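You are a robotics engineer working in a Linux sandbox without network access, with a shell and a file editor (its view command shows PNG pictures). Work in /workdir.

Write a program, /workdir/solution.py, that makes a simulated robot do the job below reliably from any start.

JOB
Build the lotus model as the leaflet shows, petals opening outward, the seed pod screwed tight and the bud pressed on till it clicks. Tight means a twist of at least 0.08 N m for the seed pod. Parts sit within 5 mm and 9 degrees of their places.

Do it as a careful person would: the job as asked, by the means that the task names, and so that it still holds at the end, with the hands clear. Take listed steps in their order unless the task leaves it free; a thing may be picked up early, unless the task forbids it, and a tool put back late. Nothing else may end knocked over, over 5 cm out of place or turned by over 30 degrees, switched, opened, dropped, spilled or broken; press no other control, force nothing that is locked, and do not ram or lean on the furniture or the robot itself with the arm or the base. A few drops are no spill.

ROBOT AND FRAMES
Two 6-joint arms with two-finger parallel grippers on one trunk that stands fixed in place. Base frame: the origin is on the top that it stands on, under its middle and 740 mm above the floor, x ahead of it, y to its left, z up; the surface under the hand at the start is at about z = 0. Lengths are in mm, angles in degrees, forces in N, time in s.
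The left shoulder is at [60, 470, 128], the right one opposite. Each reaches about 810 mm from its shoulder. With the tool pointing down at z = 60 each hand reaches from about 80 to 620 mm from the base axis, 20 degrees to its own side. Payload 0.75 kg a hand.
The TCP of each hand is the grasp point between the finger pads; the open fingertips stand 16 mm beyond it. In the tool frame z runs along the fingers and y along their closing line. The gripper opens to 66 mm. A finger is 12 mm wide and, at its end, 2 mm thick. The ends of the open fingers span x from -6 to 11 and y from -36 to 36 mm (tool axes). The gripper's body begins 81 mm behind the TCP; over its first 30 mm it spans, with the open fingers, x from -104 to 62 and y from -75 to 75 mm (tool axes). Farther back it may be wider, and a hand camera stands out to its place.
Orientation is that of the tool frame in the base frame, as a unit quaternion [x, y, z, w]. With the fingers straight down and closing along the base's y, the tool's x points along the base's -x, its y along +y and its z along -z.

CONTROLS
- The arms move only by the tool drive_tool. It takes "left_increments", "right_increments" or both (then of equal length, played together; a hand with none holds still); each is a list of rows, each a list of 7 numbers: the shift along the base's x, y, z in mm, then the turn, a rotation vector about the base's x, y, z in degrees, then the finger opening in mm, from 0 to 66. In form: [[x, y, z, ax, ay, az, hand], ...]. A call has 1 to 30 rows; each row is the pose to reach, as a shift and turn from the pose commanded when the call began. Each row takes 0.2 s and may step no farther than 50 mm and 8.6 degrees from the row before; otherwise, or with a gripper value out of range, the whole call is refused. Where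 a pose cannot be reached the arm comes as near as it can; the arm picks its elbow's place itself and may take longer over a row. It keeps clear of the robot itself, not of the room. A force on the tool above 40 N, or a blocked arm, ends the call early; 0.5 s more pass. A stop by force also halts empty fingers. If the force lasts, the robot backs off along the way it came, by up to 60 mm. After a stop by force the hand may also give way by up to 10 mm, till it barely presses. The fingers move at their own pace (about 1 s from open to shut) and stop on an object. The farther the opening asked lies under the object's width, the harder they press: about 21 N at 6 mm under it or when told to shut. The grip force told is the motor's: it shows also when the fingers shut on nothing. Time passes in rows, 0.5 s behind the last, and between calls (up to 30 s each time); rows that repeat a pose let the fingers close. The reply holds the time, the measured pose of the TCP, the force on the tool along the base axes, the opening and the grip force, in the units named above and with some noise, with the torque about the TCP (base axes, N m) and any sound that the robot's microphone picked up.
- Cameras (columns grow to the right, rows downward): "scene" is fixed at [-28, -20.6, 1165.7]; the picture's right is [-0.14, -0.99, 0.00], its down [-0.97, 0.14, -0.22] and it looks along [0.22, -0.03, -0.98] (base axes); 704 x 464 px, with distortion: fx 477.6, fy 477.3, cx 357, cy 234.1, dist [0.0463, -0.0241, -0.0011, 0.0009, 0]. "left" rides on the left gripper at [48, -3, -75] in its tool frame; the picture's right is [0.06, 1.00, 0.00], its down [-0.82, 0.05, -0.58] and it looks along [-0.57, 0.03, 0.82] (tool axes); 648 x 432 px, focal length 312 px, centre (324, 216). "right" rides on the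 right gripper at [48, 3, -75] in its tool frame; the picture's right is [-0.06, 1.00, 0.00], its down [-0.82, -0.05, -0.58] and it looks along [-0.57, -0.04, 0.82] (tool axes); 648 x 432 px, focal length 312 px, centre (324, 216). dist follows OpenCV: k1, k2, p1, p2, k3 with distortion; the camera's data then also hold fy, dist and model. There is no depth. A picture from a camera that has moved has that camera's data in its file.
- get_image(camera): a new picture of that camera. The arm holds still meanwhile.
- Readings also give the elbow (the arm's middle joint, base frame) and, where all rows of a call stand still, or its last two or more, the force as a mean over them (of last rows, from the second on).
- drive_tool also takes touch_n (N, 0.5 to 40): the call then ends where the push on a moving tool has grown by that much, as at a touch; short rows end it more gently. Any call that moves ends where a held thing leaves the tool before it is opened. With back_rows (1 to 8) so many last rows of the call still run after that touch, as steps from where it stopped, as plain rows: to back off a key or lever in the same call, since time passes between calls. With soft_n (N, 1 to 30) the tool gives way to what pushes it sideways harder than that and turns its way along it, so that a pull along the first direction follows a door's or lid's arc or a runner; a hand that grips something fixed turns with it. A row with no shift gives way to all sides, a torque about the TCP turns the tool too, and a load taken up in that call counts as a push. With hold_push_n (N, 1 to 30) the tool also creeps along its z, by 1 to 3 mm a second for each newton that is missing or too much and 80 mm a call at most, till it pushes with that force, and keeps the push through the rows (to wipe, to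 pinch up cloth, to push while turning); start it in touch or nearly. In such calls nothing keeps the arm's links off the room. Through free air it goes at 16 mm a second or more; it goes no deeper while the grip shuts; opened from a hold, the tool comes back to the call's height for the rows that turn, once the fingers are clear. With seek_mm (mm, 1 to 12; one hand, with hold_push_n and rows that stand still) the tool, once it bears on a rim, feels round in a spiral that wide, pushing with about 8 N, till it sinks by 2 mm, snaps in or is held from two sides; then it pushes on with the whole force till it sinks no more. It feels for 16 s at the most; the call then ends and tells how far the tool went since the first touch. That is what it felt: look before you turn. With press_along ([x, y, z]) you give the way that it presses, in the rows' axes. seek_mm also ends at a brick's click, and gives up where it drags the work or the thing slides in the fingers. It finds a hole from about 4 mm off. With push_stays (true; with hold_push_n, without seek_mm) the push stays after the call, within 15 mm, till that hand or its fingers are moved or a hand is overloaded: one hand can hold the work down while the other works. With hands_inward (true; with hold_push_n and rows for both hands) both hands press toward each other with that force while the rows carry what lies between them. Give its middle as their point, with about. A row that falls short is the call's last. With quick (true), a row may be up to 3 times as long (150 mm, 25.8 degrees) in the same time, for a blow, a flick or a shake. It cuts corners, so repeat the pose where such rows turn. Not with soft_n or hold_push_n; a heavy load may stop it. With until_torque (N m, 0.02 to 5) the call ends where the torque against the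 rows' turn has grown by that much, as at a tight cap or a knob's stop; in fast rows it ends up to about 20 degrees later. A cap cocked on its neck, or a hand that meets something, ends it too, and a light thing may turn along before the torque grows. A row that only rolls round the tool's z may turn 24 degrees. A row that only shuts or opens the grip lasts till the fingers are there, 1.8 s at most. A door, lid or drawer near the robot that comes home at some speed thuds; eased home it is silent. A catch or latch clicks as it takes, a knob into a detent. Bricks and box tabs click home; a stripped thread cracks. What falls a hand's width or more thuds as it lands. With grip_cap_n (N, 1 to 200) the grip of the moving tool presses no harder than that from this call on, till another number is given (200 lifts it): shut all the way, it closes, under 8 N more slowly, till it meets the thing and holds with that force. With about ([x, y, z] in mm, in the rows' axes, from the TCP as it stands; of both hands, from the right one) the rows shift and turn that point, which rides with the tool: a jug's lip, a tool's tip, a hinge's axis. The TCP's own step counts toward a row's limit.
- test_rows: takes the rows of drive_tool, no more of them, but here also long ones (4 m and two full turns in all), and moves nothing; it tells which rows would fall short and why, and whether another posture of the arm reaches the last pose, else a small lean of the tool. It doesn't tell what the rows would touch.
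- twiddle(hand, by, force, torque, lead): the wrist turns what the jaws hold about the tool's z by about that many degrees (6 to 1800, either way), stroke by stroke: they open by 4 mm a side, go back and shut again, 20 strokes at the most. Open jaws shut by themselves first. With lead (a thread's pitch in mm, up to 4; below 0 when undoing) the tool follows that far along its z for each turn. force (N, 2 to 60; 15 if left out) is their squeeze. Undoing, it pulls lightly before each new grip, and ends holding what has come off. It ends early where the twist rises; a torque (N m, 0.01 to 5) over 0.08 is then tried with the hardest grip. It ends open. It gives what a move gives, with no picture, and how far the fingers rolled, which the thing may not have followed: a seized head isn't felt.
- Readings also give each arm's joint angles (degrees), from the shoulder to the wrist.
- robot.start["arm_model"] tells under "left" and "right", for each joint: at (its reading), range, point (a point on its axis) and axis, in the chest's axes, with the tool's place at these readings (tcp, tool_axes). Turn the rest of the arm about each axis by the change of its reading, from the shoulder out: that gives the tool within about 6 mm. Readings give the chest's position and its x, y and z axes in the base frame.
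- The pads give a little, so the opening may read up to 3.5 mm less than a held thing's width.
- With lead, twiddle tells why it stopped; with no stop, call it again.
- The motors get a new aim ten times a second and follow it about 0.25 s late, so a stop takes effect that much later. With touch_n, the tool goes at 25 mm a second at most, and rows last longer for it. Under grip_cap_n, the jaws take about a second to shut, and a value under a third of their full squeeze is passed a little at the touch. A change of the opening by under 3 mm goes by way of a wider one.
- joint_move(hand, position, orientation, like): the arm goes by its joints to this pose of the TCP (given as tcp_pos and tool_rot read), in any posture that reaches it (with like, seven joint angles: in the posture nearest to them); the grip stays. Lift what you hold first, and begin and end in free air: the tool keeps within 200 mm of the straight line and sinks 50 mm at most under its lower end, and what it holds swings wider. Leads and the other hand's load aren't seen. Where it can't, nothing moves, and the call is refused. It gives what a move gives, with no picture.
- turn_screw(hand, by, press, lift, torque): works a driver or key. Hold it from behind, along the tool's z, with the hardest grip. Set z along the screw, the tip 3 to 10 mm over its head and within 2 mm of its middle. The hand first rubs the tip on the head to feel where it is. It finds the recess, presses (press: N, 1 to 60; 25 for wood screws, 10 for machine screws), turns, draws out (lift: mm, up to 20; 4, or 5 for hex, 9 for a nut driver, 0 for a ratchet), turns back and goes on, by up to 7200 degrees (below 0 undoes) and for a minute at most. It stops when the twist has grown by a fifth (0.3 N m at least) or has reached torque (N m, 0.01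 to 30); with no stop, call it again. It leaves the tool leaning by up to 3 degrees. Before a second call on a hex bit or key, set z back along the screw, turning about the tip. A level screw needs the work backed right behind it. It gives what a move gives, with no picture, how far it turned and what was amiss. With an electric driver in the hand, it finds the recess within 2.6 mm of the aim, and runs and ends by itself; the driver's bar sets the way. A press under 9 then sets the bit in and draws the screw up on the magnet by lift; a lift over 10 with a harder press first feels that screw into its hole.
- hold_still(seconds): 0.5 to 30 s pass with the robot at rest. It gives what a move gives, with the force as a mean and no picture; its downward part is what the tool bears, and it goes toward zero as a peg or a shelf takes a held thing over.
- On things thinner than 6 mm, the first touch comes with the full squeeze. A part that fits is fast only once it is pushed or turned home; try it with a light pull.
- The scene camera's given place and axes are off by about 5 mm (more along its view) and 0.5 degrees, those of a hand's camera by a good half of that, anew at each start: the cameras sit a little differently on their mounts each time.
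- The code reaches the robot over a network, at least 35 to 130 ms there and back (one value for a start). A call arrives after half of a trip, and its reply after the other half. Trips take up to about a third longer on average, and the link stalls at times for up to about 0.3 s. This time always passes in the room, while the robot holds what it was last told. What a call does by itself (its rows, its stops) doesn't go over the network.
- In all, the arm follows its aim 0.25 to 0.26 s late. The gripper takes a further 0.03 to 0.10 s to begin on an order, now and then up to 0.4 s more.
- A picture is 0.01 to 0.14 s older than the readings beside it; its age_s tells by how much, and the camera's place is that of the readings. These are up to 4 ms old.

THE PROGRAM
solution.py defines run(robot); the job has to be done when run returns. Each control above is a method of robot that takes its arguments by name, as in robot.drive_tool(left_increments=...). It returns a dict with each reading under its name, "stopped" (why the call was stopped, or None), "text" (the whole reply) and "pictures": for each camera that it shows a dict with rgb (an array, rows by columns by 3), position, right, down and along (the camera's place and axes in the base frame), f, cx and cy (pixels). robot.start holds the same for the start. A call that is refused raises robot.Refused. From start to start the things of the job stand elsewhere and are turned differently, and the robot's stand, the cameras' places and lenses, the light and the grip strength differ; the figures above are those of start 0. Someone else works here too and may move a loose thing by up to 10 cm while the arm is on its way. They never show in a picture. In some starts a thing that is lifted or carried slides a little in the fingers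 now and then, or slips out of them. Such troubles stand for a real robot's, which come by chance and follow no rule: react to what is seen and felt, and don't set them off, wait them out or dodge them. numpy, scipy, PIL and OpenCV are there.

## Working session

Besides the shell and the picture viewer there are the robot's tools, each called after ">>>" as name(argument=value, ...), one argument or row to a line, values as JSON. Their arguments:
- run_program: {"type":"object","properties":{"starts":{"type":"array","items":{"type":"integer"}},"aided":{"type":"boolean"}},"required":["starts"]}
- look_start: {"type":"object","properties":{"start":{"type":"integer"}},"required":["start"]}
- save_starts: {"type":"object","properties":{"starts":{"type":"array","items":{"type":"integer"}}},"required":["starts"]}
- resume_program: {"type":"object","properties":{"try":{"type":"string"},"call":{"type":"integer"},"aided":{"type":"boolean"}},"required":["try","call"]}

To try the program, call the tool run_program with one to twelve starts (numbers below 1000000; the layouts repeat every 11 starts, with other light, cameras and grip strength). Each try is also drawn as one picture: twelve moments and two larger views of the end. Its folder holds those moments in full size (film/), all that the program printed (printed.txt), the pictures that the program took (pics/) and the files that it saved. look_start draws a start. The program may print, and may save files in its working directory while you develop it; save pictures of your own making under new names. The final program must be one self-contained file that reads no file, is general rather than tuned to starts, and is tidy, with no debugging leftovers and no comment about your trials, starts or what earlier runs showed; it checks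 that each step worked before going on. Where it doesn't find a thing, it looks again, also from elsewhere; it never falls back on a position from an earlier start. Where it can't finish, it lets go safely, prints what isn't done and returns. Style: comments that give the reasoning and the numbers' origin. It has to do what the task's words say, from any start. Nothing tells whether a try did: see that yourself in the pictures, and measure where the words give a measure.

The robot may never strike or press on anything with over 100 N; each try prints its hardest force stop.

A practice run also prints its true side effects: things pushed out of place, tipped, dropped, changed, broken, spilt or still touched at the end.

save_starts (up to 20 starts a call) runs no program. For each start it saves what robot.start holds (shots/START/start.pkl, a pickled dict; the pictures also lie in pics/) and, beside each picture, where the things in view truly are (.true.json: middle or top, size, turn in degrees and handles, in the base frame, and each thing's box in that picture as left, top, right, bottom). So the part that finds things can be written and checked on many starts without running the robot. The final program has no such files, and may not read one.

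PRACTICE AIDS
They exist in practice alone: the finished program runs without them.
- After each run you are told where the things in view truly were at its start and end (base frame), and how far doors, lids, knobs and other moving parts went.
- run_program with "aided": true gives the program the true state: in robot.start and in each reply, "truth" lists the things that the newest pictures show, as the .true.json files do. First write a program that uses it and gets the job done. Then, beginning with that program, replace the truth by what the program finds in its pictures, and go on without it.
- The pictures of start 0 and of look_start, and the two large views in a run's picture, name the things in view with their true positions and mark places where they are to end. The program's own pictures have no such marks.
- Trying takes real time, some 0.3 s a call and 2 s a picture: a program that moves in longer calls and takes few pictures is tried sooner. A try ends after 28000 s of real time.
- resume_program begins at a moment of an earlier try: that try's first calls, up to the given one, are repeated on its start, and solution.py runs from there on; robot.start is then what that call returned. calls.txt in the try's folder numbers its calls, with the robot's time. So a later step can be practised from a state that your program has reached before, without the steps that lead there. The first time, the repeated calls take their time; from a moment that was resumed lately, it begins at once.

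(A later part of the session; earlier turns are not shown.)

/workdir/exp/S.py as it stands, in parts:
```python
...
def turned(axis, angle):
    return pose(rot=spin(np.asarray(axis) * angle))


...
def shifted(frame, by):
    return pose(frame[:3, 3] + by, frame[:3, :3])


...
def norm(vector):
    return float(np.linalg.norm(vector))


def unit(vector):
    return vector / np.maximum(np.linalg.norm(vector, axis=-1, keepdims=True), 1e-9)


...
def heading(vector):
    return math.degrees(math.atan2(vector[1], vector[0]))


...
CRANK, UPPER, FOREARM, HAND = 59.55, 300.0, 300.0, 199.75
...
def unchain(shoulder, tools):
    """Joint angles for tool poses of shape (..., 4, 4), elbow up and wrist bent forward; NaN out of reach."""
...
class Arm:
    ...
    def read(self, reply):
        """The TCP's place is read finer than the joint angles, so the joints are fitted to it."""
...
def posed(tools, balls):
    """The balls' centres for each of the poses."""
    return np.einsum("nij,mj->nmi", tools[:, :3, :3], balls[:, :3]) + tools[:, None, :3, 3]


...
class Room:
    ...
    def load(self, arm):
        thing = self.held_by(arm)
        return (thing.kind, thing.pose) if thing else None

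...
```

```bash
cd /workdir && cat src/30_calib.py | head -120; cat exp/e11.py; cat exp/k3.py; cat exp/d3.py; cat exp/h0.py
```

```text
# ---------------------------------------------------------------- pictures and calibration

class View:
    """A hand camera's picture.  Its true pose follows the arm's calibration."""

    def __init__(self, arm, picture):
        self.arm, self.joints = arm, arm.joints.copy()
        self.hands = {each: (each.joints.copy(), each.opening) for each in arm.link.arms}
        self.white = None
        self.shift = np.zeros(3)           # how far things seem displaced in it, against the other arm's pictures
        self.rgb = np.ascontiguousarray(picture["rgb"], np.uint8)
        axes = np.array([picture["right"], picture["down"], picture["along"]], float).T
        self.told = pose(picture["position"], Rotation.from_matrix(axes).as_matrix())
        self.f = picture["f"]
        self.centre = np.array([picture["cx"], picture["cy"]]) - 0.5      # pixel centres lie on whole numbers
        self.locate()

    def locate(self):
        self.tools = {arm: arm.tool_at(joints) for arm, (joints, _) in self.hands.items()}
        self.tool = self.tools[self.arm]
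        in_tool = inverse(chain(self.arm.shoulder, self.joints)[0]) @ self.told
        mount = self.arm.mount
        self.camera = self.tool @ pose(in_tool[:3, 3] + mount[:3, 3], mount[:3, :3] @ in_tool[:3, :3])
        self.eye = self.camera[:3, 3]

    def project(self, points):
        local = (np.asarray(points) - self.camera[:3, 3]) @ self.camera[:3, :3]
        depth = np.maximum(local[..., 2:], 1e-3)
        return self.f * local[..., :2] / depth + self.centre

    def rays(self, pixels):
        pixels = np.asarray(pixels, float)
        local = np.concatenate([(pixels - self.centre) / self.f, np.ones(pixels.shape[:-1] + (1,))], -1)
        return unit(local @ self.camera[:3, :3].T)

    def frames(self, points, border=3):
        """Which of the points fall inside the picture."""
        pixels = self.project(points)
        return np.all((pixels > border) & (pixels < np.array(self.rgb.shape[1::-1]) - 1 - border), axis=-1)

    def sample(self, pixels):
        pixels = np.asarray(pixels, np.float32)
        return cv2.remap(self.rgb, pixels[..., 0], pixels[..., 1], cv2.INTER_LINEAR, borderMode=cv2.BORDER_REPLICATE)


def feature_tracks(views):
    """SIFT features followed through the views, as (view index, track index, pixel) arrays."""
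    sift = cv2.SIFT_create(800, contrastThreshold=0.025, enable_precise_upscale=True)
    found = []
    for view in views:
        same = np.array([other.rgb.max(2) for other in views if other.arm is view.arm])
        fingers = cv2.dilate((np.percentile(same, 75, axis=0) < 85).astype(np.uint8), np.ones((11, 11), np.uint8))
        keys, codes = sift.detectAndCompute(cv2.cvtColor(view.rgb, cv2.COLOR_RGB2GRAY), 1 - fingers)
        codes = np.zeros((0, 128), np.float32) if codes is None else np.sqrt(codes / codes.sum(1, keepdims=True))
        found.append((np.array([key.pt for key in keys]).reshape(-1, 2), codes))
    parent = {}

    def root(node):
        while parent.setdefault(node, node) != node:
            parent[node] = parent[parent[node]]
            node = parent[node]
        return node

    for i, j in itertools.combinations(range(len(views)), 2):
        (pixels_i, codes_i), (pixels_j, codes_j) = found[i], found[j]
        if min(len(codes_i), len(codes_j)) < 20:
            continue
        distance = 2 - 2 * codes_i @ codes_j.T
        rows, nearest = np.arange(len(codes_i)), distance.argmin(1)
        best = distance[rows, nearest]
        mutual = distance.argmin(0)[nearest] == rows
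        distance[rows, nearest] = 9
        a = rows[mutual & (best < 0.55 * distance.min(1))]
        b = nearest[a]
        # The readings are good to some degrees, which rules out gross mismatches.
        ray_a, ray_b = views[i].rays(pixels_i[a]), views[j].rays(pixels_j[b])
        line = views[j].camera[:3, 3] - views[i].camera[:3, 3]
        plausible = np.abs(unit(np.cross(ray_a, ray_b)) @ line) < 55
        a, b = a[plausible], b[plausible]
        if len(a) < 16:
            continue
        _, inliers = cv2.findFundamentalMat(pixels_i[a], pixels_j[b], cv2.FM_RANSAC, 1.0, 0.99, 300)
        if inliers is not None and inliers.sum() >= 12:
            for m, n in zip(a[inliers.ravel() > 0], b[inliers.ravel() > 0]):
                parent[root((i, m))] = root((j, n))
    groups = {}
    for node in list(parent):
        groups.setdefault(root(node), []).append(node)
    tracks = []
    for nodes in groups.values():
        seen = [i for i, _ in nodes]
        nodes = [(i, m) for i, m in nodes if seen.count(i) == 1]
        if len(nodes) >= 3:
            tracks.append(nodes)
    if len(tracks) < 80:
        raise Failed("too few features to calibrate on")
    return (np.array([i for nodes in tracks for i, _ in nodes]),
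            np.array([k for k, nodes in enumerate(tracks) for _ in nodes]),
            np.array([found[i][0][m] for nodes in tracks for i, m in nodes]))


def crossing(eyes, rays, track, weight):
    """The point nearest to each track's rays, and how well they fix it."""
    across = (np.eye(3) - rays[:, :, None] * rays[:, None, :]) * weight[:, None, None]
    normal, target = np.zeros((track.max() + 1, 3, 3)), np.zeros((track.max() + 1, 3))
    np.add.at(normal, track, across)
    np.add.at(target, track, np.einsum("nij,nj->ni", across, eyes))
    return np.linalg.solve(normal + 1e-9 * np.eye(3), target[..., None])[..., 0], np.linalg.eigvalsh(normal)[:, 0]


# Expected size of an arm's errors: six joint offsets, the foot's shift and tilt, the camera's shift and turn.
ARM_SPREAD = np.r_[0.8, 0.8, 0.8, 2, 2, 3, [0.5] * 3, 0.4, 0.4, [2.5] * 3, [0.3] * 3]
VIEW_SPREAD = np.r_[[0.18] * 3, [0.03] * 3]      # what is left over in a single view


def arm_effects(view):
    """How the camera's pose (shift, turn) changes with each of the arm's errors."""
    arm, eye = view.arm, view.camera[:3, 3]
    _, axes, points = chain(arm.shoulder, view.joints + arm.offsets)

def run(robot):
    robot = Recorder(robot)
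    try:
        F = restore('/workdir/runs/014_start38/ck/0269_snug.ck', robot); arm = F.arm; link = F.link; h = arm.name
        for a in link.arms: a.read(robot.start) if 'left_tcp_pos' in robot.start else None
        r = robot._r.twiddle(hand=h, by=60, force=15, torque=0.11, lead=1.0); DEBUG('twiddle', r['text'])
        arm.read(r); arm.forget_aim(); arm.grip(44, grip_cap_n=200); arm.relax(0)
        def sweep(tag, step, n):
            for k in range(n):
                aim = np.r_[arm.aim[:5], arm.aim[5] + step]
                r = link.drive({arm: [aim] * 4}, free=False, may_stop=True)
                DEBUG(tag, k, 'aim', arm.aim[5], 'j', arm.joints[5], 'Mz', r[h + '_wrist_torque'][2], 'Fz', r[h + '_contact_force'][2], arm.opening)
        sweep('undo', -0.6, 45)
        sweep('do', 0.6, 20)
        r = link.drive({arm: [np.r_[arm.aim[:5], arm.aim[5] + k] for k in np.arange(1, 21) * 2.0]}, free=False, may_stop=True, until_torque=0.06); DEBUG('until', arm.joints[5], r['text'])
        sweep('more', 0.3, 6)
        sweep('undo', -0.6, 25)
        arm.relax(44); F.hands.draw_back(arm)
        rng = np.random.default_rng(0); out = []
        other = F.room.partner(arm); F.room.park(arm); F.room.park(other)
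        for arm in link.arms:
            r = link.drive({arm: [arm.aim] * 3}, free=False)
            first = chain(arm.shoulder, arm.aim)[0]
            for k in range(450 if arm.name == 'left' else 150):
                pole = k % 6 == 5
                centre = np.zeros(3) if pole else arm.shoulder * [1, 1, 0]
                head = rng.uniform(10, 80) * arm.side if pole else rng.uniform(-110, 50) * arm.side
                z = rng.choice([18, 18, 30, 60, 100, 160]); op = float(rng.choice([20, 45, 62]))
                rot = spin(Z * head) @ spin(X * rng.uniform(-35, 35)) @ spin(Y * (180 - rng.uniform(-45, 25))) @ spin(Z * rng.uniform(-150, 150))
                tools = [pose(centre + flat(head) * d + Z * z, rot) for d in np.r_[260, np.linspace(215, 75, 29)]]
                js = unchain(arm.shoulder, np.array(tools))
                if not within_range(js[:18], 3).all(): continue
                try: r = robot._r.test_rows(**{arm.name + '_increments': [[*twist_between(first, t).tolist(), op] for t in tools]})
                except robot.Refused as e: r = dict(text='REFUSED %s' % e)
                out.append((arm.name, pole, op, tools, r['text']))
                if len(out) < 3: DEBUG('test', r['text'][:1500])
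                _pk.dump(out, open('keep.pkl', 'wb'))
    except Exception: _tb.print_exc(file=_LOG)
import sys; sys.path.insert(0,'/workdir/exp')
from S import *
for run,ns,h in (('014_start38',(569,570,571,572),'left'),('014_start36',(1788,1789),'left'),('014_start29',(523,524),'left')):
    start,g=records(run)
    for n,(name,kw,r) in enumerate(g,1):
        if n in ns and h+'_tcp_pos' in r:
            F=np.array(r[h+'_contact_force']); M=np.array(r[h+'_wrist_torque'])*1000; R=Rotation.from_quat(r[h+'_tool_rot']).as_matrix()
            p=np.cross(F,M)/(F@F); print(run,n,'F',F,'M',M,'line point (base, from tcp)',p.round(),'tool',(R.T@p).round(),'dir tool',(R.T@unit(F)).round(2), 'tcp', r[h+'_tcp_pos'])
        if n>max(ns): break
from g4 import *
import time,S
S.DEBUG=lambda *a,**k:0
def room_of(s):
    link,known=pickle.load(open('/tmp/known%d.pkl'%s,'rb'))
    room=Room(link)
    for t in known: room.things.append(Thing(t.kind,t.pose))
    trays=np.array([t.pose[:3,3] for t in room.things if 'tray' in t.kind]); room.table=trays[:,2].mean(); room.right_wall,room.back_wall=trays[:,1].min()-405,trays[:,0].mean()+400
    for a in room.arms: a.joints=a.joints_for(mirrored(a,*HOME)); a.opening=66
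    return room
short=lambda g:g.name.replace('across ','a').replace('round ','r').replace(' ',',')
if __name__=='__main__':
  for s in map(int,sys.argv[1:]):
    room=room_of(s); out=[]; t0=time.process_time()
    for kind in ['leaf','stem','ring','pod']+['large']*6+['small']*6+['stalk','bud']:
        ts=[t for t in room.things if t.kind==kind and t.holder is None]
        if not ts: continue
        t1=time.process_time(); P=Planner(room,kind)
        try:
            arm,t,g,br=P.first_step(ts); txt='%s %s%s %s'%(kind,arm.name[0],'!'*bool(br),short(g))
            for n in range(4):
                c=P.finish_cost(arm,g)
                if c<=HANDOVER+3: break
                c2,g2,j=P.relay(arm,inverse(g.tool),g)
                if c<=c2: break
                txt+=' >%s %s'%(arm.tool_at(j)[:3,3].round().astype(int).tolist() if 0 else '',short(g2)); arm,g=room.partner(arm),g2
            c,seat=P.best_seat(arm,inverse(g.tool),g); txt+=' %s%.1f'%(arm.name[0],c)
        except Failed as e: t=ts[0]; seat=None; txt='%s FAIL'%kind
        if seat is None: seat=P.seats[0]
        out.append(txt+' (%.0fs)'%(time.process_time()-t1))
        t.holder,t.pose=P.carrier,seat
    print('L',s%11,'%.0fs'%(time.process_time()-t0),'; '.join(out),flush=True)
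"""recorded fits (exp/col.py) as live objects"""
import sys; sys.path.insert(0,'/workdir/exp')
from S import *
import S,pickle,copy
class Case:
    def __init__(s,d,run):
        s.n,s.run=d['n'],run; s.arms={}
        for h in HANDS:
            a=s.arms[h]=Arm.__new__(Arm); a.name=h; a.T=d['views'][-1]['tools'][h]; a.place=(lambda a: lambda view=None: view.tools[a] if view else a.T)(a)
        s.views=[]
        for v in d['views']:
            w=View.__new__(View); w.arm=s.arms[v['arm']]; w.arm.white=v['white']; w.rgb=cv2.imdecode(v['png'],1); w.camera=v['camera']; w.eye=w.camera[:3,3]; w.f=v['f']; w.centre=v['centre']; w.white=None; w.shift=np.zeros(3)
            w.tools={s.arms[h]:T for h,T in v['tools'].items()}; w.tool=w.tools[w.arm]; w.hands={s.arms[h]:(v['joints'][h],o) for h,o in v['open'].items()}; s.views.append(w)
        s.things=[Thing(k,p) for k,p,h in d['things']]
        for t,(k,p,h) in zip(s.things,d['things']): t.holder=s.arms[h] if isinstance(h,str) else None if h is None else s.things[h]
        s.fitted=[s.things[i] for i,*_ in d['fitted']]; s.thing=s.fitted[0]; s.pre=[f[1] for f in d['fitted']]; s.spreads={s.things[f[0]]:f[2] for f in d['fitted']}
        for t,f in zip(s.fitted,d['fitted']): t.support=f[3]
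        s.riders=[s.things[i] for i in d['riders']]
        s.loose=[v for v in s.views if isinstance(s.thing.holder,Arm) and v.arm is not s.thing.holder and len(s.views)>1]
def cases(run,want=lambda d:True):
    out={}
    for d in pickle.load(open('/workdir/runs/%s/fits.pkl'%run,'rb')):
        if want(d): out.setdefault((d['n'],d['fitted'][0][0]),[]).append(d)
    return [Case(max(ds,key=lambda d:d['fitted'][0][3]),run) for ds in out.values()]
kind_of=lambda d:d['things'][d['fitted'][0][0]][0]
def zoom(view,things,others,shift=(0,0,0),size=480,span=None,label='',centre=None):
    T=shifted(things[0].place(view),shift); px=view.project(apply(T,things[0].shape.probes)); c=(px.min(0)+px.max(0))/2; half=span or (px.max(0)-px.min(0)).max()/2*1.2+6
    if centre is not None: c=view.project(apply(T,centre))
    k=size/2/half; im=cv2.warpAffine(view.rgb,np.array([[k,0,size/2-k*c[0]],[0,k,size/2-k*c[1]]]),(size,size),flags=cv2.INTER_CUBIC)
    for th in things:
        T=shifted(th.place(view),np.array(shift)*(view.arm not in th.carriers())); p,a,kk=th.shape.outline(apply(inverse(T),view.eye),10/k*norm(T[:3,3]-view.eye)/view.f); P=apply(T,p)
        ok=view.frames(P); ok[ok]=unhidden(view.eye,(P+2*unit(view.eye-P))[ok],blockers(view,[o for o in others if o is not th]))
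        for q,j in zip((view.project(P[ok])-c)*k+size/2,kk[ok]): cv2.circle(im,(int(q[0]+.5),int(q[1]+.5)),1,[(255,0,0),(0,0,255),(0,255,255)][j],-1)
    cv2.putText(im,label,(3,14),0,.5,(255,255,0),1); return im
def sheet(ims,cols,out='/workdir/v/a.jpg'):
    ims=ims+[ims[0]*0]*(-len(ims)%cols); cv2.imwrite(out,np.vstack([np.hstack(ims[i:i+cols]) for i in range(0,len(ims),cols)])[...,::-1],[cv2.IMWRITE_JPEG_QUALITY,90])
```

```bash
cd /workdir && export OMP_NUM_THREADS=1 OPENBLAS_NUM_THREADS=1 && cat > exp/k4.py <<'EOF'
import sys; sys.path.insert(0,'/workdir/exp')
from S import *
import pickle,re
D=pickle.load(open('/workdir/runs/015_start38/keep.pkl','rb'))
print(len(D))
import collections
C=collections.Counter()
rows=[]
for name,pole,op,tools,text in D:
    m=re.findall(r'\(row (\d+): ([^;)]*)',text)
    C[(pole,tuple(x[1] for x in m))]+=1
print(C)
for d in D[:6]: print(d[4][:600]); print()
EOF
python3 exp/k4.py
```

```text
572
Counter({(False, ("the arm would meet the robot's body",)): 388, (False, ()): 62, (False, ('joint 6 at its end (1 is at the shoulder',)): 36, (True, ("the arm would meet the robot's body",)): 33, (True, ()): 32, (True, ('joint 6 at its end (1 is at the shoulder',)): 21})
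left hand would fall short: row 18, 19, 20, 21, 22, 23, 24, 25, 26, 27, 28, 29, 30 (row 18: the arm would meet the robot's body; short by 4.0 mm and 0.0 degrees; no clear posture reaches the last pose from here)

left hand would fall short: row 15, 16, 17, 18, 19, 20, 21, 22, 23, 24, 25, 26, 27, 28, 29, 30 (row 15: the arm would meet the robot's body; short by 4.0 mm and 0.0 degrees; no clear posture reaches the last pose from here)

left hand would fall short: row 23, 24, 25, 26, 27, 28, 29, 30 (row 23: the arm would meet the robot's body; short by 5.0 mm and 0.0 degrees; no clear posture reaches the last pose from here)

left hand would fall short: row 21, 22, 23, 24, 25, 26, 27, 28, 29, 30 (row 21: the arm would meet the robot's body; short by 4.0 mm and 0.0 degrees; no clear posture reaches the last pose from here)

left hand would fall short: row 14, 15, 16, 17, 18, 19, 20, 21, 22, 23, 24, 25, 26, 27, 28, 29, 30 (row 14: the arm would meet the robot's body; short by 5.0 mm and 0.0 degrees; no clear posture reaches the last pose from here)

left hand would fall short: row 28, 29, 30 (row 28: the arm would meet the robot's body; short by 6.0 mm and 0.0 degrees; no clear posture reaches the last pose from here)
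```

```bash
cd /workdir && export OMP_NUM_THREADS=1 OPENBLAS_NUM_THREADS=1 && cat > exp/k4.py <<'EOF'
import sys; sys.path.insert(0,'/workdir/exp')
from S import *
import pickle,re
D=pickle.load(open('/workdir/runs/015_start38/keep.pkl','rb'))
rows=[]
for name,pole,op,tools,text in D:
    m=re.findall(r'\(row (\d+): ([^;)]*); short by ([\d.]+)',text)
    sh=np.array([60,470 if name=='left' else -470,128.])
    if m and 'body' in m[0][1]:
        k=int(m[0][0])-1; T=tools[k]; T0=tools[k-1]
        rows.append((name,pole,op,T,T0,float(m[0][2]),k))
    elif not m: rows.append((name,pole,op,tools[-1],None,-1,30))
pickle.dump(rows,open('/tmp/keep.pkl','wb'))
if __name__=='__main__':
  for z in (18,30,60,100,160):
    R=[r for r in rows if not r[1] and r[3][2,3]==z]
    print('z',z,len(R))
    out=[]
    for name,pole,op,T,T0,sb,k in R:
        sh=np.array([60,470 if name=='left' else -470,0.]); s=1 if name=='left' else -1
        d=T[:3,3]-sh; head=heading(d)*s
        out.append((head,norm(d[:2]),op,T[:3,2]@unit(d*[1,1,0]),T[:3,0]@unit(d*[1,1,0]),sb))
    out=np.array(sorted(out))
    if z==18: 
        for o in out[::3]: print(o.round(2))
    print(np.percentile(out[:,1],[0,10,50,90,100]))
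EOF
python3 exp/k4.py
```

```text
z 18 159
[-109.97  175.     45.     -0.02   -0.27    7.  ]
[-108.06  150.     62.      0.     -0.83    7.  ]
[-106.53  135.     62.     -0.22   -0.95    3.  ]
[-105.05  135.     20.     -0.44   -0.57    7.  ]
[-101.66  135.     20.     -0.57    0.32    4.  ]
[-99.41 135.    20.    -0.53   0.52   3.  ]
[-96.92 145.    20.    -0.24  -0.68   6.  ]
[-94.19 155.    62.    -0.01   0.22   5.  ]
[-90.01 185.    45.     0.19  -0.53   7.  ]
[-89.62  75.    62.    -0.52   0.28  -1.  ]
[-84.12 125.    45.    -0.1   -0.97   6.  ]
[-80.93 160.    45.    -0.13  -0.25   5.  ]
[-76.22 150.    20.     0.03  -0.59   8.  ]
[-71.33 130.    62.    -0.59  -0.36   3.  ]
[-67.65 160.    62.     0.04  -0.94   5.  ]
[-65.66 135.    62.    -0.25  -0.66   4.  ]
[-65.07 160.    20.    -0.12   0.25   7.  ]
[-61.57  75.    45.    -0.71   0.52  -1.  ]
[-58.32 135.    62.    -0.45  -0.64   5.  ]
[-56.1   75.    45.    -0.23   0.68  -1.  ]
[-54.91 155.    45.    -0.1   -0.3    4.  ]
[-49.9  150.    62.    -0.26  -0.48   7.  ]
[-47.06 155.    20.    -0.21   0.32   7.  ]
[-43.2  140.    20.    -0.59  -0.21   5.  ]
[-37.6  210.    62.     0.31   0.02   5.  ]
[-35.17 130.    45.    -0.68   0.51   8.  ]
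[-31.67 160.    20.    -0.04  -0.86   4.  ]
[-27.49 145.    45.    -0.13  -0.98   4.  ]
[-25.12 190.    20.     0.09   0.26   6.  ]
[-24.26 130.    62.    -0.61  -0.63   7.  ]
[-21.58 130.    45.    -0.57  -0.72   5.  ]
[-19.42 215.    20.     0.39   0.54   7.  ]
[-18.3  125.    62.    -0.39  -0.74   5.  ]
[-13.79 175.    62.    -0.01   0.5    5.  ]
[ -7.32 120.    45.    -0.69  -0.69   7.  ]
[ -1.88 155.    20.    -0.02   0.7    5.  ]
[  2.65 155.    45.    -0.31  -0.44   5.  ]
[  6.12 185.    45.     0.24  -0.88   3.  ]
[  7.33 115.    62.    -0.32  -0.94   7.  ]
[ 11.12 195.    62.     0.32  -0.89   4.  ]
[ 11.95 170.    45.     0.09  -0.99   8.  ]
[ 16.4  160.    45.    -0.09   0.8    3.  ]
[ 19.52 150.    62.    -0.18   0.22   5.  ]
[ 21.31 150.    20.    -0.6   -0.08   5.  ]
[ 23.95 125.    20.    -0.29  -0.96   6.  ]
[ 27.8  195.    20.     0.39  -0.85   8.  ]
[ 31.35 125.    62.    -0.49  -0.83   5.  ]
[ 33.16 180.    20.    -0.01  -0.06   3.  ]
[ 34.5  160.    62.    -0.08   0.64   6.  ]
[ 36.14 205.    62.     0.27  -0.04   7.  ]
[ 37.02 195.    62.     0.34  -0.57   3.  ]
[ 41.55 165.    45.    -0.15   0.19   8.  ]
[ 45.28 165.    45.    -0.07  -0.53   4.  ]
[ 75. 114. 150. 195. 215.]
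z 30 78
[ 75.  110.  140.  186.5 215. ]
z 60 90
[ 75. 120. 140. 160. 215.]
z 100 83
[ 75.  91. 110. 140. 150.]
z 160 76
[75. 75. 75. 85. 95.]
```

```bash
cd /workdir && export OMP_NUM_THREADS=1 OPENBLAS_NUM_THREADS=1 && cat > exp/k5.py <<'EOF'
import sys; sys.path.insert(0,'/workdir/exp')
from S import *
import pickle
from scipy.optimize import least_squares
rows=pickle.load(open('/tmp/keep.pkl','rb'))
T=[];OK=[];OP=[]
for name,pole,op,t,t0,sb,k in rows:
    if pole or k==1: continue
    sh=np.array([60,470 if name=='left' else -470,0.])
    t=shifted(t,-sh)
    if sb>0: T.append(shifted(t,unit(t[:3,3]*[1,1,0])*2.5)); OP.append(op)
    else: OK.append(t)
T=np.array(T);OK=np.array(OK);OP=np.array(OP)
def dist(p,T):
    b=p[3:].reshape(-1,4); c=posed(T,b)
    dz=np.maximum(c[...,2]-p[2],0); 
    return (np.sqrt((c[...,0]-p[0])**2+(c[...,1]-p[1])**2+dz**2)-b[:,3]).min(1)
rng=np.random.default_rng(0)
for K in (2,3,4,6,8):
    best=None
    for it in range(25):
        p=np.r_[0,0,130,np.c_[rng.normal(0,25,K),rng.normal(0,20,K),rng.uniform(-130,0,K),np.full(K,120)].ravel()]
        f=lambda p:np.r_[dist(p,T),np.minimum(dist(p,OK),0)]
        r=least_squares(f,p,loss='soft_l1',f_scale=2,max_nfev=80)
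        if best is None or r.cost<best.cost: best=r
    e=dist(best.x,T); print(K,best.cost,np.percentile(e,[1,10,50,90,99]),best.x[:3]); print(best.x[3:].reshape(-1,4).round())
EOF
python3 exp/k5.py
```

```text
2 8503.41007049015 [-23.98 -13.06   1.25  13.83  23.35] [ 9.11  3.32 30.08]
[[  -5.    3.  -23.  147.]
 [ -10.   -1. -109.  192.]]
3 7418.231604400872 [-22.25 -10.37   1.09  12.14  23.85] [ 5.24  4.64 41.42]
[[ -11.   -1. -126.  194.]
 [  18.  -41.    5.  106.]
 [  -0.   30.  -17.  128.]]
4 6993.375574220493 [-18.99  -9.55   1.04  11.4   23.28] [ 7.08  3.86 41.17]
[[  -2.  -15. -112.  178.]
 [  17.  -39.    9.  103.]
 [  -1.   28.  -17.  129.]
 [   3.   52.  -84.  139.]]
6 6294.232676472314 [-20.5  -10.44   0.75  13.44  22.15] [ 6.45  3.27 43.46]
[[  -1.   28. -105.  164.]
 [  25.  -58.  -86.  132.]
 [-284.   90. -202.   16.]
 [   3.   35.  -13.  122.]
 [ -59.  -89.   36.   48.]
 [  41.  -46.   32.   75.]]
8 5498.2873438853985 [-19.59  -9.58   0.75  12.84  22.25] [ 5.28  3.   46.47]
[[  21.   -7.  -60.  104.]
 [  45.  -49.   30.   72.]
 [ -62.  -92.   40.   45.]
 [ -76.   16. -136.  141.]
 [   3.   56.  -87.  135.]
 [   4.   38.  -12.  120.]
 [  70.   -7.  -84.  107.]
 [  23. -102.  -69.   94.]]
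```

```bash
cd /workdir && export OMP_NUM_THREADS=1 OPENBLAS_NUM_THREADS=1 && cat >> exp/k5.py <<'EOF'
EOF
sed -i 's/^rng=np.random.default_rng(0)$/if __name__!="__main__": raise SystemExit\nrng=np.random.default_rng(0)/' exp/k5.py
cat > exp/k6.py <<'EOF'
import sys; sys.path.insert(0,'/workdir/exp')
from S import *
import pickle
from scipy.optimize import least_squares
rows=pickle.load(open('/tmp/keep.pkl','rb'))
T=[];OK=[];OP=[]
for name,pole,op,t,t0,sb,k in rows:
    if pole or k==1: continue
    sh=np.array([60,470 if name=='left' else -470,0.])
    t=shifted(t,-sh)
    if sb>0: T.append(shifted(t,unit(t[:3,3]*[1,1,0])*2.5)); OP.append(op)
    else: OK.append(t)
T=np.array(T);OK=np.array(OK);OP=np.array(OP)
def dist(p,T):
    b=p[5:].reshape(-1,4); c=posed(T,b)
    dz=np.maximum(c[...,2]-p[2],0); dx=np.maximum(abs(c[...,0]-p[0])-p[3],0); dy=np.maximum(abs(c[...,1]-p[1])-p[4],0)
    return (np.sqrt(dx**2+dy**2+dz**2)-b[:,3]).min(1)
rng=np.random.default_rng(0)
for K in (2,3,4,6):
    best=None
    for it in range(20):
        p=np.r_[0,0,100,60,60,np.c_[rng.normal(0,25,K),rng.normal(0,20,K),rng.uniform(-130,0,K),np.full(K,60)].ravel()]
        f=lambda p:np.r_[dist(p,T),np.minimum(dist(p,OK),0)]
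        r=least_squares(f,p,loss='soft_l1',f_scale=2,max_nfev=80)
        if best is None or r.cost<best.cost: best=r
    e=dist(best.x,T); print(K,best.cost,np.percentile(e,[1,10,50,90,99]),best.x[:5]); print(best.x[5:].reshape(-1,4).round())
EOF
python3 exp/k6.py
```

```text
2 1.5631940186722204e-13 [0. 0. 0. 0. 0.] [ 49.42  -0.69 207.9  138.75 174.41]
[[  -4.    5. -169.   -0.]
 [  -5.   12.   25.   -0.]]
3 0.0 [-0. -0. -0.  0.  0.] [ 36.39   3.44 181.71 157.2  157.38]
[[  16.  -10.  -43.    0.]
 [  -4.   -2. -167.   -0.]
 [ -62.   72.   36.   -0.]]
4 0.0 [-0. -0. -0.  0.  0.] [ 25.17  -2.27 143.62 123.55 148.8 ]
[[   4.   -5. -251.   71.]
 [  45.   49.  -53.   -0.]
 [   7.  -78.   -7.   -0.]
 [  -8.   63.   34.    0.]]
6 0.0 [-0. -0. -0.  0.  0.] [ 24.68   0.72 143.22 115.46 135.15]
[[   7.  -86.   -6.   -0.]
 [  17.   31.   24.    0.]
 [ -30.   29.   10.    0.]
 [  51.   22.  -72.   -0.]
 [  18.  -24. -188.   18.]
 [  -1.   78. -106.   -0.]]
```

```bash
cd /workdir && export OMP_NUM_THREADS=1 OPENBLAS_NUM_THREADS=1 && python3 - <<'EOF'
import re
s=open('exp/k6.py').read()
s=s.replace("""dz=np.maximum(c[...,2]-p[2],0); dx=np.maximum(abs(c[...,0]-p[0])-p[3],0); dy=np.maximum(abs(c[...,1]-p[1])-p[4],0)
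    return (np.sqrt(dx**2+dy**2+dz**2)-b[:,3]).min(1)""","""d=np.stack([c[...,2]-p[2],abs(c[...,0]-p[0])-p[3],abs(c[...,1]-p[1])-p[4]],-1)
    return (np.linalg.norm(np.maximum(d,0),axis=-1)+np.minimum(d.max(-1),0)-b[:,3]).min(1)""")
s+="""
    if K==4:
        hs=np.degrees(np.arctan2(T[:,1,3],T[:,0,3]))
        for h in range(-120,120,15):
            m=(hs>=h)&(hs<h+15)
            if m.any(): print(h,m.sum(),e[m].mean().round(1),e[m].std().round(1))
        for o in (20,45,62): print(o,e[OP==o].mean(),e[OP==o].std())
"""
open('exp/k6.py','w').write(s)
EOF
python3 exp/k6.py
```

```text
2 8392.401903102616 [-22.73 -13.34   0.83  13.25  30.32] [-4.45  2.66 43.36 39.21 24.29]
[[ -12.   -1. -112.  160.]
 [  -2.    3.  -19.  112.]]
3 7028.788719372753 [-19.31  -9.21   0.73  11.56  25.23] [-0.54  2.9  54.36 34.72 24.53]
[[  10.  -34.   -8.   84.]
 [   1.   29.  -15.   94.]
 [ -14.    2. -137.  165.]]
4 6653.781090078988 [-20.1   -8.9    0.81  10.41  23.1 ] [-7.45  2.86 52.61 37.71 19.58]
[[  -5.  -12. -117.  152.]
 [  -1.   52.  -86.  111.]
 [  -1.   27.  -16.  101.]
 [  10.  -33.   -5.   88.]]
-120 9 2.1 7.1
-105 18 6.7 6.8
-90 21 4.6 6.7
-75 29 -2.2 7.5
-60 35 -0.1 7.9
-45 29 3.5 9.7
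-30 43 0.4 7.5
-15 40 -1.9 7.3
0 32 -0.5 7.7
15 43 0.7 7.2
30 38 0.1 8.0
45 14 -1.3 5.1
60 9 -0.5 10.4
75 7 2.3 7.1
90 14 6.3 7.3
20 1.2679094576163303 8.660180466934888
45 0.8603272579516901 8.07324395598455
62 0.19992283430945107 7.056040565977544
6 5452.6240620142025 [-20.66  -9.6    0.69  12.5   24.21] [-10.27   1.96  55.15  29.28   8.6 ]
[[  4.  36. -11. 106.]
 [  1.  56. -90. 120.]
 [ 21. -98. -75.  82.]
 [ 64.  -5. -88.  95.]
 [ 48. -58.  29.  53.]
 [-63. -96.  41.  31.]]
```

```bash
cd /workdir && export OMP_NUM_THREADS=1 OPENBLAS_NUM_THREADS=1 && cat > exp/k7.py <<'EOF'
import sys; sys.path.insert(0,'/workdir/exp')
from S import *
import pickle
from scipy.optimize import least_squares
rows=pickle.load(open('/tmp/keep.pkl','rb'))
T=[];OK=[];OP=[]
def sw(t):
    w=t[:3,3]-HAND*t[:3,2]; return turned(Z,-heading(w))@t
for name,pole,op,t,t0,sb,k in rows:
    if pole or k==1: continue
    sh=np.array([60,470 if name=='left' else -470,0.])
    t=shifted(t,-sh)
    if sb>0: T.append((shifted(t,unit(t[:3,3]*[1,1,0])*(sb-3)))); OP.append((op,sb,name=='left'))
    else: OK.append((t))
T=np.array(T);OK=np.array(OK);OP=np.array(OP)
TS=np.array([sw(t) for t in T]);OS=np.array([sw(t) for t in OK])
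J=unchain(np.array([0,0,128.]),T)
print(np.nanpercentile(J,[0,10,50,90,100],axis=0))
# quadratic regression of boundary radius on orientation in the radial frame
rad=np.array([turned(Z,-heading(t[:3,3]))@t for t in T])
from scipy.spatial import cKDTree
for z in (18,30,60,100):
    m=abs(T[:,2,3]-z)<1
    r=rad[m,0,3]; R=rad[m,:3,:3]; hs=np.arctan2(T[m,1,3],T[m,0,3])
    F=np.c_[np.ones(m.sum()),R[:,0,2],R[:,0,2]**2,R[:,1,2],R[:,1,2]**2,R[:,0,0],abs(R[:,0,0]),abs(R[:,0,1]),R[:,0,1],OP[m,0]*abs(R[:,0,1])/60]
    for G,tag in ((F,'plain'),(np.c_[F,np.cos(4*hs),np.cos(2*hs),np.cos(hs),np.sin(hs)],'head')):
        c=np.linalg.lstsq(G,r,rcond=None)[0]; e=r-G@c; print(z,tag,m.sum(),c.round(),e.std().round(1),np.percentile(e,[2,98]).round())
m=T[:,2,3]<31
import itertools
idx=np.argsort(rad[m,0,2])
for k in idx[::4]:
    t=rad[m][k]; j=J[m][k]; print('r %.0f z %.0f zr %.2f zt %.2f xr %.2f yr %.2f op %d head %.0f  wrist r %.0f z %.0f  j'%(t[0,3],t[2,3],t[0,2],t[1,2],t[0,0],t[0,1],OP[m][k][0],heading(T[m][k][:3,3]),norm((t[:3,3]-HAND*t[:3,2])[:2]),(t[:3,3]-HAND*t[:3,2])[2]),j.round())
EOF
python3 exp/k7.py
```

```text
[[-138.47  -69.37  132.96  -58.21   19.15 -165.49]
 [ -88.74  -39.67  137.78  -26.5    44.41 -119.76]
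 [ -13.7   -14.73  149.05   -1.02   68.96    0.68]
 [  63.4     3.87  158.52   25.62   87.9   113.72]
 [ 134.37   15.89  166.9    51.88  108.15  163.74]]
18 plain 141 [167.  91.  61.  -1.  -1.   2. -16.  13.  -0.   0.] 7.5 [-16.  14.]
18 head 141 [173.  91.  60.   0.  -3.   1. -16.  14.  -1.   1.  -3.  11. -13.   2.] 6.4 [-13.  12.]
30 plain 69 [158.  85.  71.  -7.  -9.  -1. -19.  19.   2.  -3.] 6.4 [-13.  13.]
30 head 69 [156.  82.  74.  -6.  -7.   0. -11.  27.   1.  -4.  -1.   8. -10.   4.] 5.5 [-10.  10.]
60 plain 82 [125.  45.  56.   2. -10.  -0.   1.  37.   0.  -2.] 6.5 [-13.  11.]
60 head 82 [133.  44.  60.   1. -17.  -2.   5.  39.  -1.  -1.  -5.  12. -21.   3.] 5.5 [-11.  11.]
100 plain 79 [131.  34.  14.   2.   8.   3.  -5.  -7.  -0.  -5.] 12.3 [-22.  29.]
100 head 79 [150.  35.  15.   1.  16.   5.  -1.  -4.  -0.  -5.  -5.  18. -39.   3.] 11.8 [-21.  26.]
r 128 z 30 zr -0.70 zt -0.34 xr -0.43 yr -0.57 op 62 head -78  wrist r 277 z 155  j [-64.  12. 137.  -9.  83. -22.]
r 125 z 30 zr -0.69 zt 0.41 xr -0.56 yr -0.45 op 45 head -81  wrist r 276 z 149  j [-98.  13. 137.  11.  83. -77.]
r 116 z 18 zr -0.69 zt 0.38 xr -0.57 yr 0.45 op 20 head -51  wrist r 264 z 142  j [-68.  13. 139.  10.  79.   2.]
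r 145 z 30 zr -0.68 zt -0.24 xr 0.08 yr -0.73 op 62 head 21  wrist r 285 z 169  j [ 31.  10. 135.  -7.  81. -75.]
r 130 z 18 zr -0.67 zt 0.42 xr 0.15 yr 0.73 op 20 head -85  wrist r 276 z 142  j [-103.   14.  137.   11.   80.   63.]
r 138 z 18 zr -0.64 zt -0.38 xr 0.27 yr 0.72 op 20 head 36  wrist r 277 z 151  j [ 52.  13. 137. -11.  79. 145.]
r 120 z 30 zr -0.62 zt 0.18 xr -0.78 yr -0.04 op 62 head -17  wrist r 247 z 182  j [-26.   2. 142.   5.  76. -19.]
r 152 z 18 zr -0.60 zt 0.17 xr -0.08 yr 0.80 op 20 head -21  wrist r 274 z 174  j [-28.   7. 137.   6.  74.  70.]
r 132 z 18 zr -0.57 zt 0.34 xr -0.72 yr -0.39 op 45 head -22  wrist r 255 z 167  j [-37.   6. 141.  11.  74. -58.]
r 138 z 18 zr -0.55 zt -0.11 xr 0.33 yr 0.77 op 62 head -20  wrist r 249 z 183  j [-15.   2. 141.  -4.  70. 123.]
r 136 z 30 zr -0.53 zt -0.21 xr 0.01 yr -0.85 op 45 head -62  wrist r 246 z 194  j [-52.  -0. 142.  -7.  73. -73.]
r 126 z 18 zr -0.52 zt -0.03 xr -0.81 yr -0.26 op 62 head -1  wrist r 230 z 188  j [  1.  -1. 145.  -1.  68. -15.]
r 139 z 18 zr -0.49 zt -0.04 xr -0.20 yr 0.85 op 45 head 7  wrist r 237 z 192  j [  9.  -1. 143.  -1.  67.  80.]
r 136 z 18 zr -0.47 zt -0.10 xr -0.13 yr -0.87 op 20 head -92  wrist r 230 z 194  j [-88.  -3. 145.  -4.  66. -73.]
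r 136 z 18 zr -0.45 zt -0.42 xr 0.45 yr -0.77 op 45 head -9  wrist r 241 z 176  j [ 12.   3. 143. -15.  70. -84.]
r 114 z 30 zr -0.42 zt 0.41 xr -0.91 yr 0.00 op 20 head 61  wrist r 215 z 191  j [ 39.  -5. 148.  13.  71. -37.]
r 130 z 30 zr -0.39 zt -0.34 xr -0.74 yr -0.55 op 62 head -14  wrist r 219 z 201  j [  5.  -6. 147. -13.  69.  -7.]
r 135 z 18 zr -0.36 zt 0.11 xr -0.79 yr -0.50 op 20 head -19  wrist r 209 z 203  j [-24.  -8. 148.   5.  62. -43.]
r 144 z 30 zr -0.34 zt -0.19 xr 0.79 yr -0.51 op 62 head -2  wrist r 215 z 214  j [   8.   -9.  146.   -8.   65. -130.]
r 119 z 18 zr -0.32 zt -0.12 xr -0.94 yr 0.07 op 62 head 7  wrist r 185 z 206  j [ 15. -13. 153.  -5.  60.  16.]
r 153 z 18 zr -0.31 zt -0.39 xr 0.72 yr -0.63 op 20 head -12  wrist r 228 z 192  j [   8.   -2.  145.  -17.   64. -104.]
r 164 z 18 zr -0.29 zt -0.17 xr -0.36 yr -0.89 op 62 head 31  wrist r 224 z 206  j [ 40.  -6. 145.  -8.  59. -52.]
r 122 z 30 zr -0.28 zt 0.33 xr -0.96 yr -0.07 op 45 head 91  wrist r 189 z 211  j [ 71. -13. 152.  14.  65. -36.]
r 122 z 30 zr -0.26 zt -0.54 xr -0.87 yr -0.41 op 45 head -100  wrist r 204 z 190  j [-68.  -6. 150. -20.  69.  24.]
r 128 z 30 zr -0.25 zt 0.24 xr -0.91 yr -0.33 op 45 head 52  wrist r 184 z 218  j [ 37. -16. 152.  11.  62. -44.]
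r 148 z 18 zr -0.24 zt -0.51 xr -0.68 yr -0.69 op 20 head 97  wrist r 220 z 183  j [125.  -2. 147. -22.  65.   1.]
r 147 z 18 zr -0.21 zt 0.05 xr 0.77 yr 0.60 op 62 head -2  wrist r 190 z 213  j [ -5. -14. 151.   3.  55. 137.]
r 151 z 18 zr -0.21 zt -0.23 xr -0.32 yr -0.92 op 20 head -62  wrist r 198 z 208  j [-48. -11. 150. -12.  57. -48.]
r 170 z 18 zr -0.15 zt 0.25 xr 0.19 yr -0.97 op 45 head -42  wrist r 207 z 209  j [ -56.  -10.  148.   15.   55. -126.]
r 171 z 18 zr -0.13 zt -0.52 xr -0.16 yr -0.98 op 20 head 24  wrist r 223 z 187  j [ 52.  -2. 146. -27.  62. -33.]
r 164 z 18 zr -0.12 zt 0.27 xr 0.25 yr -0.96 op 20 head 65  wrist r 195 z 209  j [  49.  -12.  150.   16.   54. -132.]
r 148 z 18 zr -0.10 zt -0.18 xr 0.79 yr 0.60 op 20 head -24  wrist r 171 z 213  j [-11. -18. 154. -12.  52. 164.]
r 163 z 18 zr -0.08 zt -0.14 xr 0.64 yr 0.76 op 62 head 34  wrist r 181 z 215  j [ 44. -16. 152. -10.  50. 146.]
r 154 z 30 zr -0.05 zt 0.51 xr 0.36 yr 0.93 op 45 head -49  wrist r 193 z 201  j [-81. -11. 151.  28.  62.  60.]
r 179 z 18 zr -0.02 zt -0.24 xr -0.27 yr -0.96 op 45 head -110  wrist r 189 z 212  j [-95. -14. 151. -18.  48. -47.]
r 154 z 18 zr 0.00 zt 0.26 xr -0.83 yr 0.55 op 62 head -108  wrist r 162 z 211  j [-127.  -19.  156.   19.   49.    1.]
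r 169 z 18 zr 0.01 zt -0.04 xr -0.66 yr -0.75 op 20 head -46  wrist r 168 z 218  j [-43. -19. 155.  -4.  44. -43.]
r 168 z 30 zr 0.02 zt 0.21 xr -0.56 yr 0.83 op 62 head -109  wrist r 170 z 225  j [-124.  -20.  154.   16.   50.   31.]
r 167 z 18 zr 0.04 zt 0.26 xr -0.96 yr -0.27 op 20 head -24  wrist r 168 z 211  j [-42. -18. 155.  21.  47. -49.]
r 141 z 30 zr 0.04 zt 0.42 xr -0.98 yr 0.19 op 20 head 65  wrist r 156 z 211  j [ 32. -20. 157.  26.  58. -38.]
r 195 z 18 zr 0.07 zt -0.43 xr 0.11 yr 0.99 op 62 head 9  wrist r 199 z 198  j [ 34.  -9. 150. -33.  50. 144.]
r 193 z 18 zr 0.09 zt 0.42 xr 0.26 yr -0.96 op 20 head -25  wrist r 195 z 198  j [ -51.   -9.  151.   33.   50. -154.]
r 180 z 18 zr 0.16 zt 0.39 xr -0.52 yr -0.84 op 45 head 77  wrist r 167 z 200  j [  49.  -15.  156.   35.   47. -110.]
r 173 z 18 zr 0.19 zt 0.07 xr -0.94 yr -0.30 op 20 head -69  wrist r 137 z 214  j [-75. -26. 160.   9.  36. -30.]
r 199 z 18 zr 0.21 zt 0.10 xr 0.31 yr -0.93 op 45 head 12  wrist r 159 z 212  j [   5.  -20.  157.   13.   33. -125.]
r 203 z 18 zr 0.24 zt -0.26 xr -0.19 yr -0.95 op 62 head -65  wrist r 164 z 205  j [-47. -17. 157. -33.  37. -36.]
r 197 z 18 zr 0.26 zt -0.12 xr -0.94 yr -0.22 op 62 head 39  wrist r 147 z 209  j [ 48. -22. 159. -19.  31.  11.]
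r 184 z 30 zr 0.30 zt 0.16 xr -0.74 yr -0.60 op 62 head -31  wrist r 129 z 218  j [-46. -29. 161.  24.  36. -70.]
r 212 z 18 zr 0.31 zt 0.47 xr 0.02 yr 0.95 op 62 head -38  wrist r 176 z 183  j [-70.  -9. 156.  52.  46.  23.]
r 211 z 18 zr 0.33 zt -0.11 xr -0.53 yr 0.78 op 45 head 34  wrist r 146 z 205  j [ 43. -21. 160. -22.  25.  82.]
r 190 z 30 zr 0.38 zt 0.14 xr -0.72 yr -0.59 op 62 head -44  wrist r 118 z 213  j [-58. -31. 163.  27.  30. -73.]
r 200 z 18 zr 0.39 zt -0.34 xr -0.85 yr 0.35 op 20 head 28  wrist r 138 z 189  j [ 57. -18. 162. -54.  37.  91.]
r 200 z 18 zr 0.41 zt -0.40 xr -0.88 yr 0.23 op 45 head -66  wrist r 141 z 182  j [-32. -15. 162. -58.  41.  91.]
```

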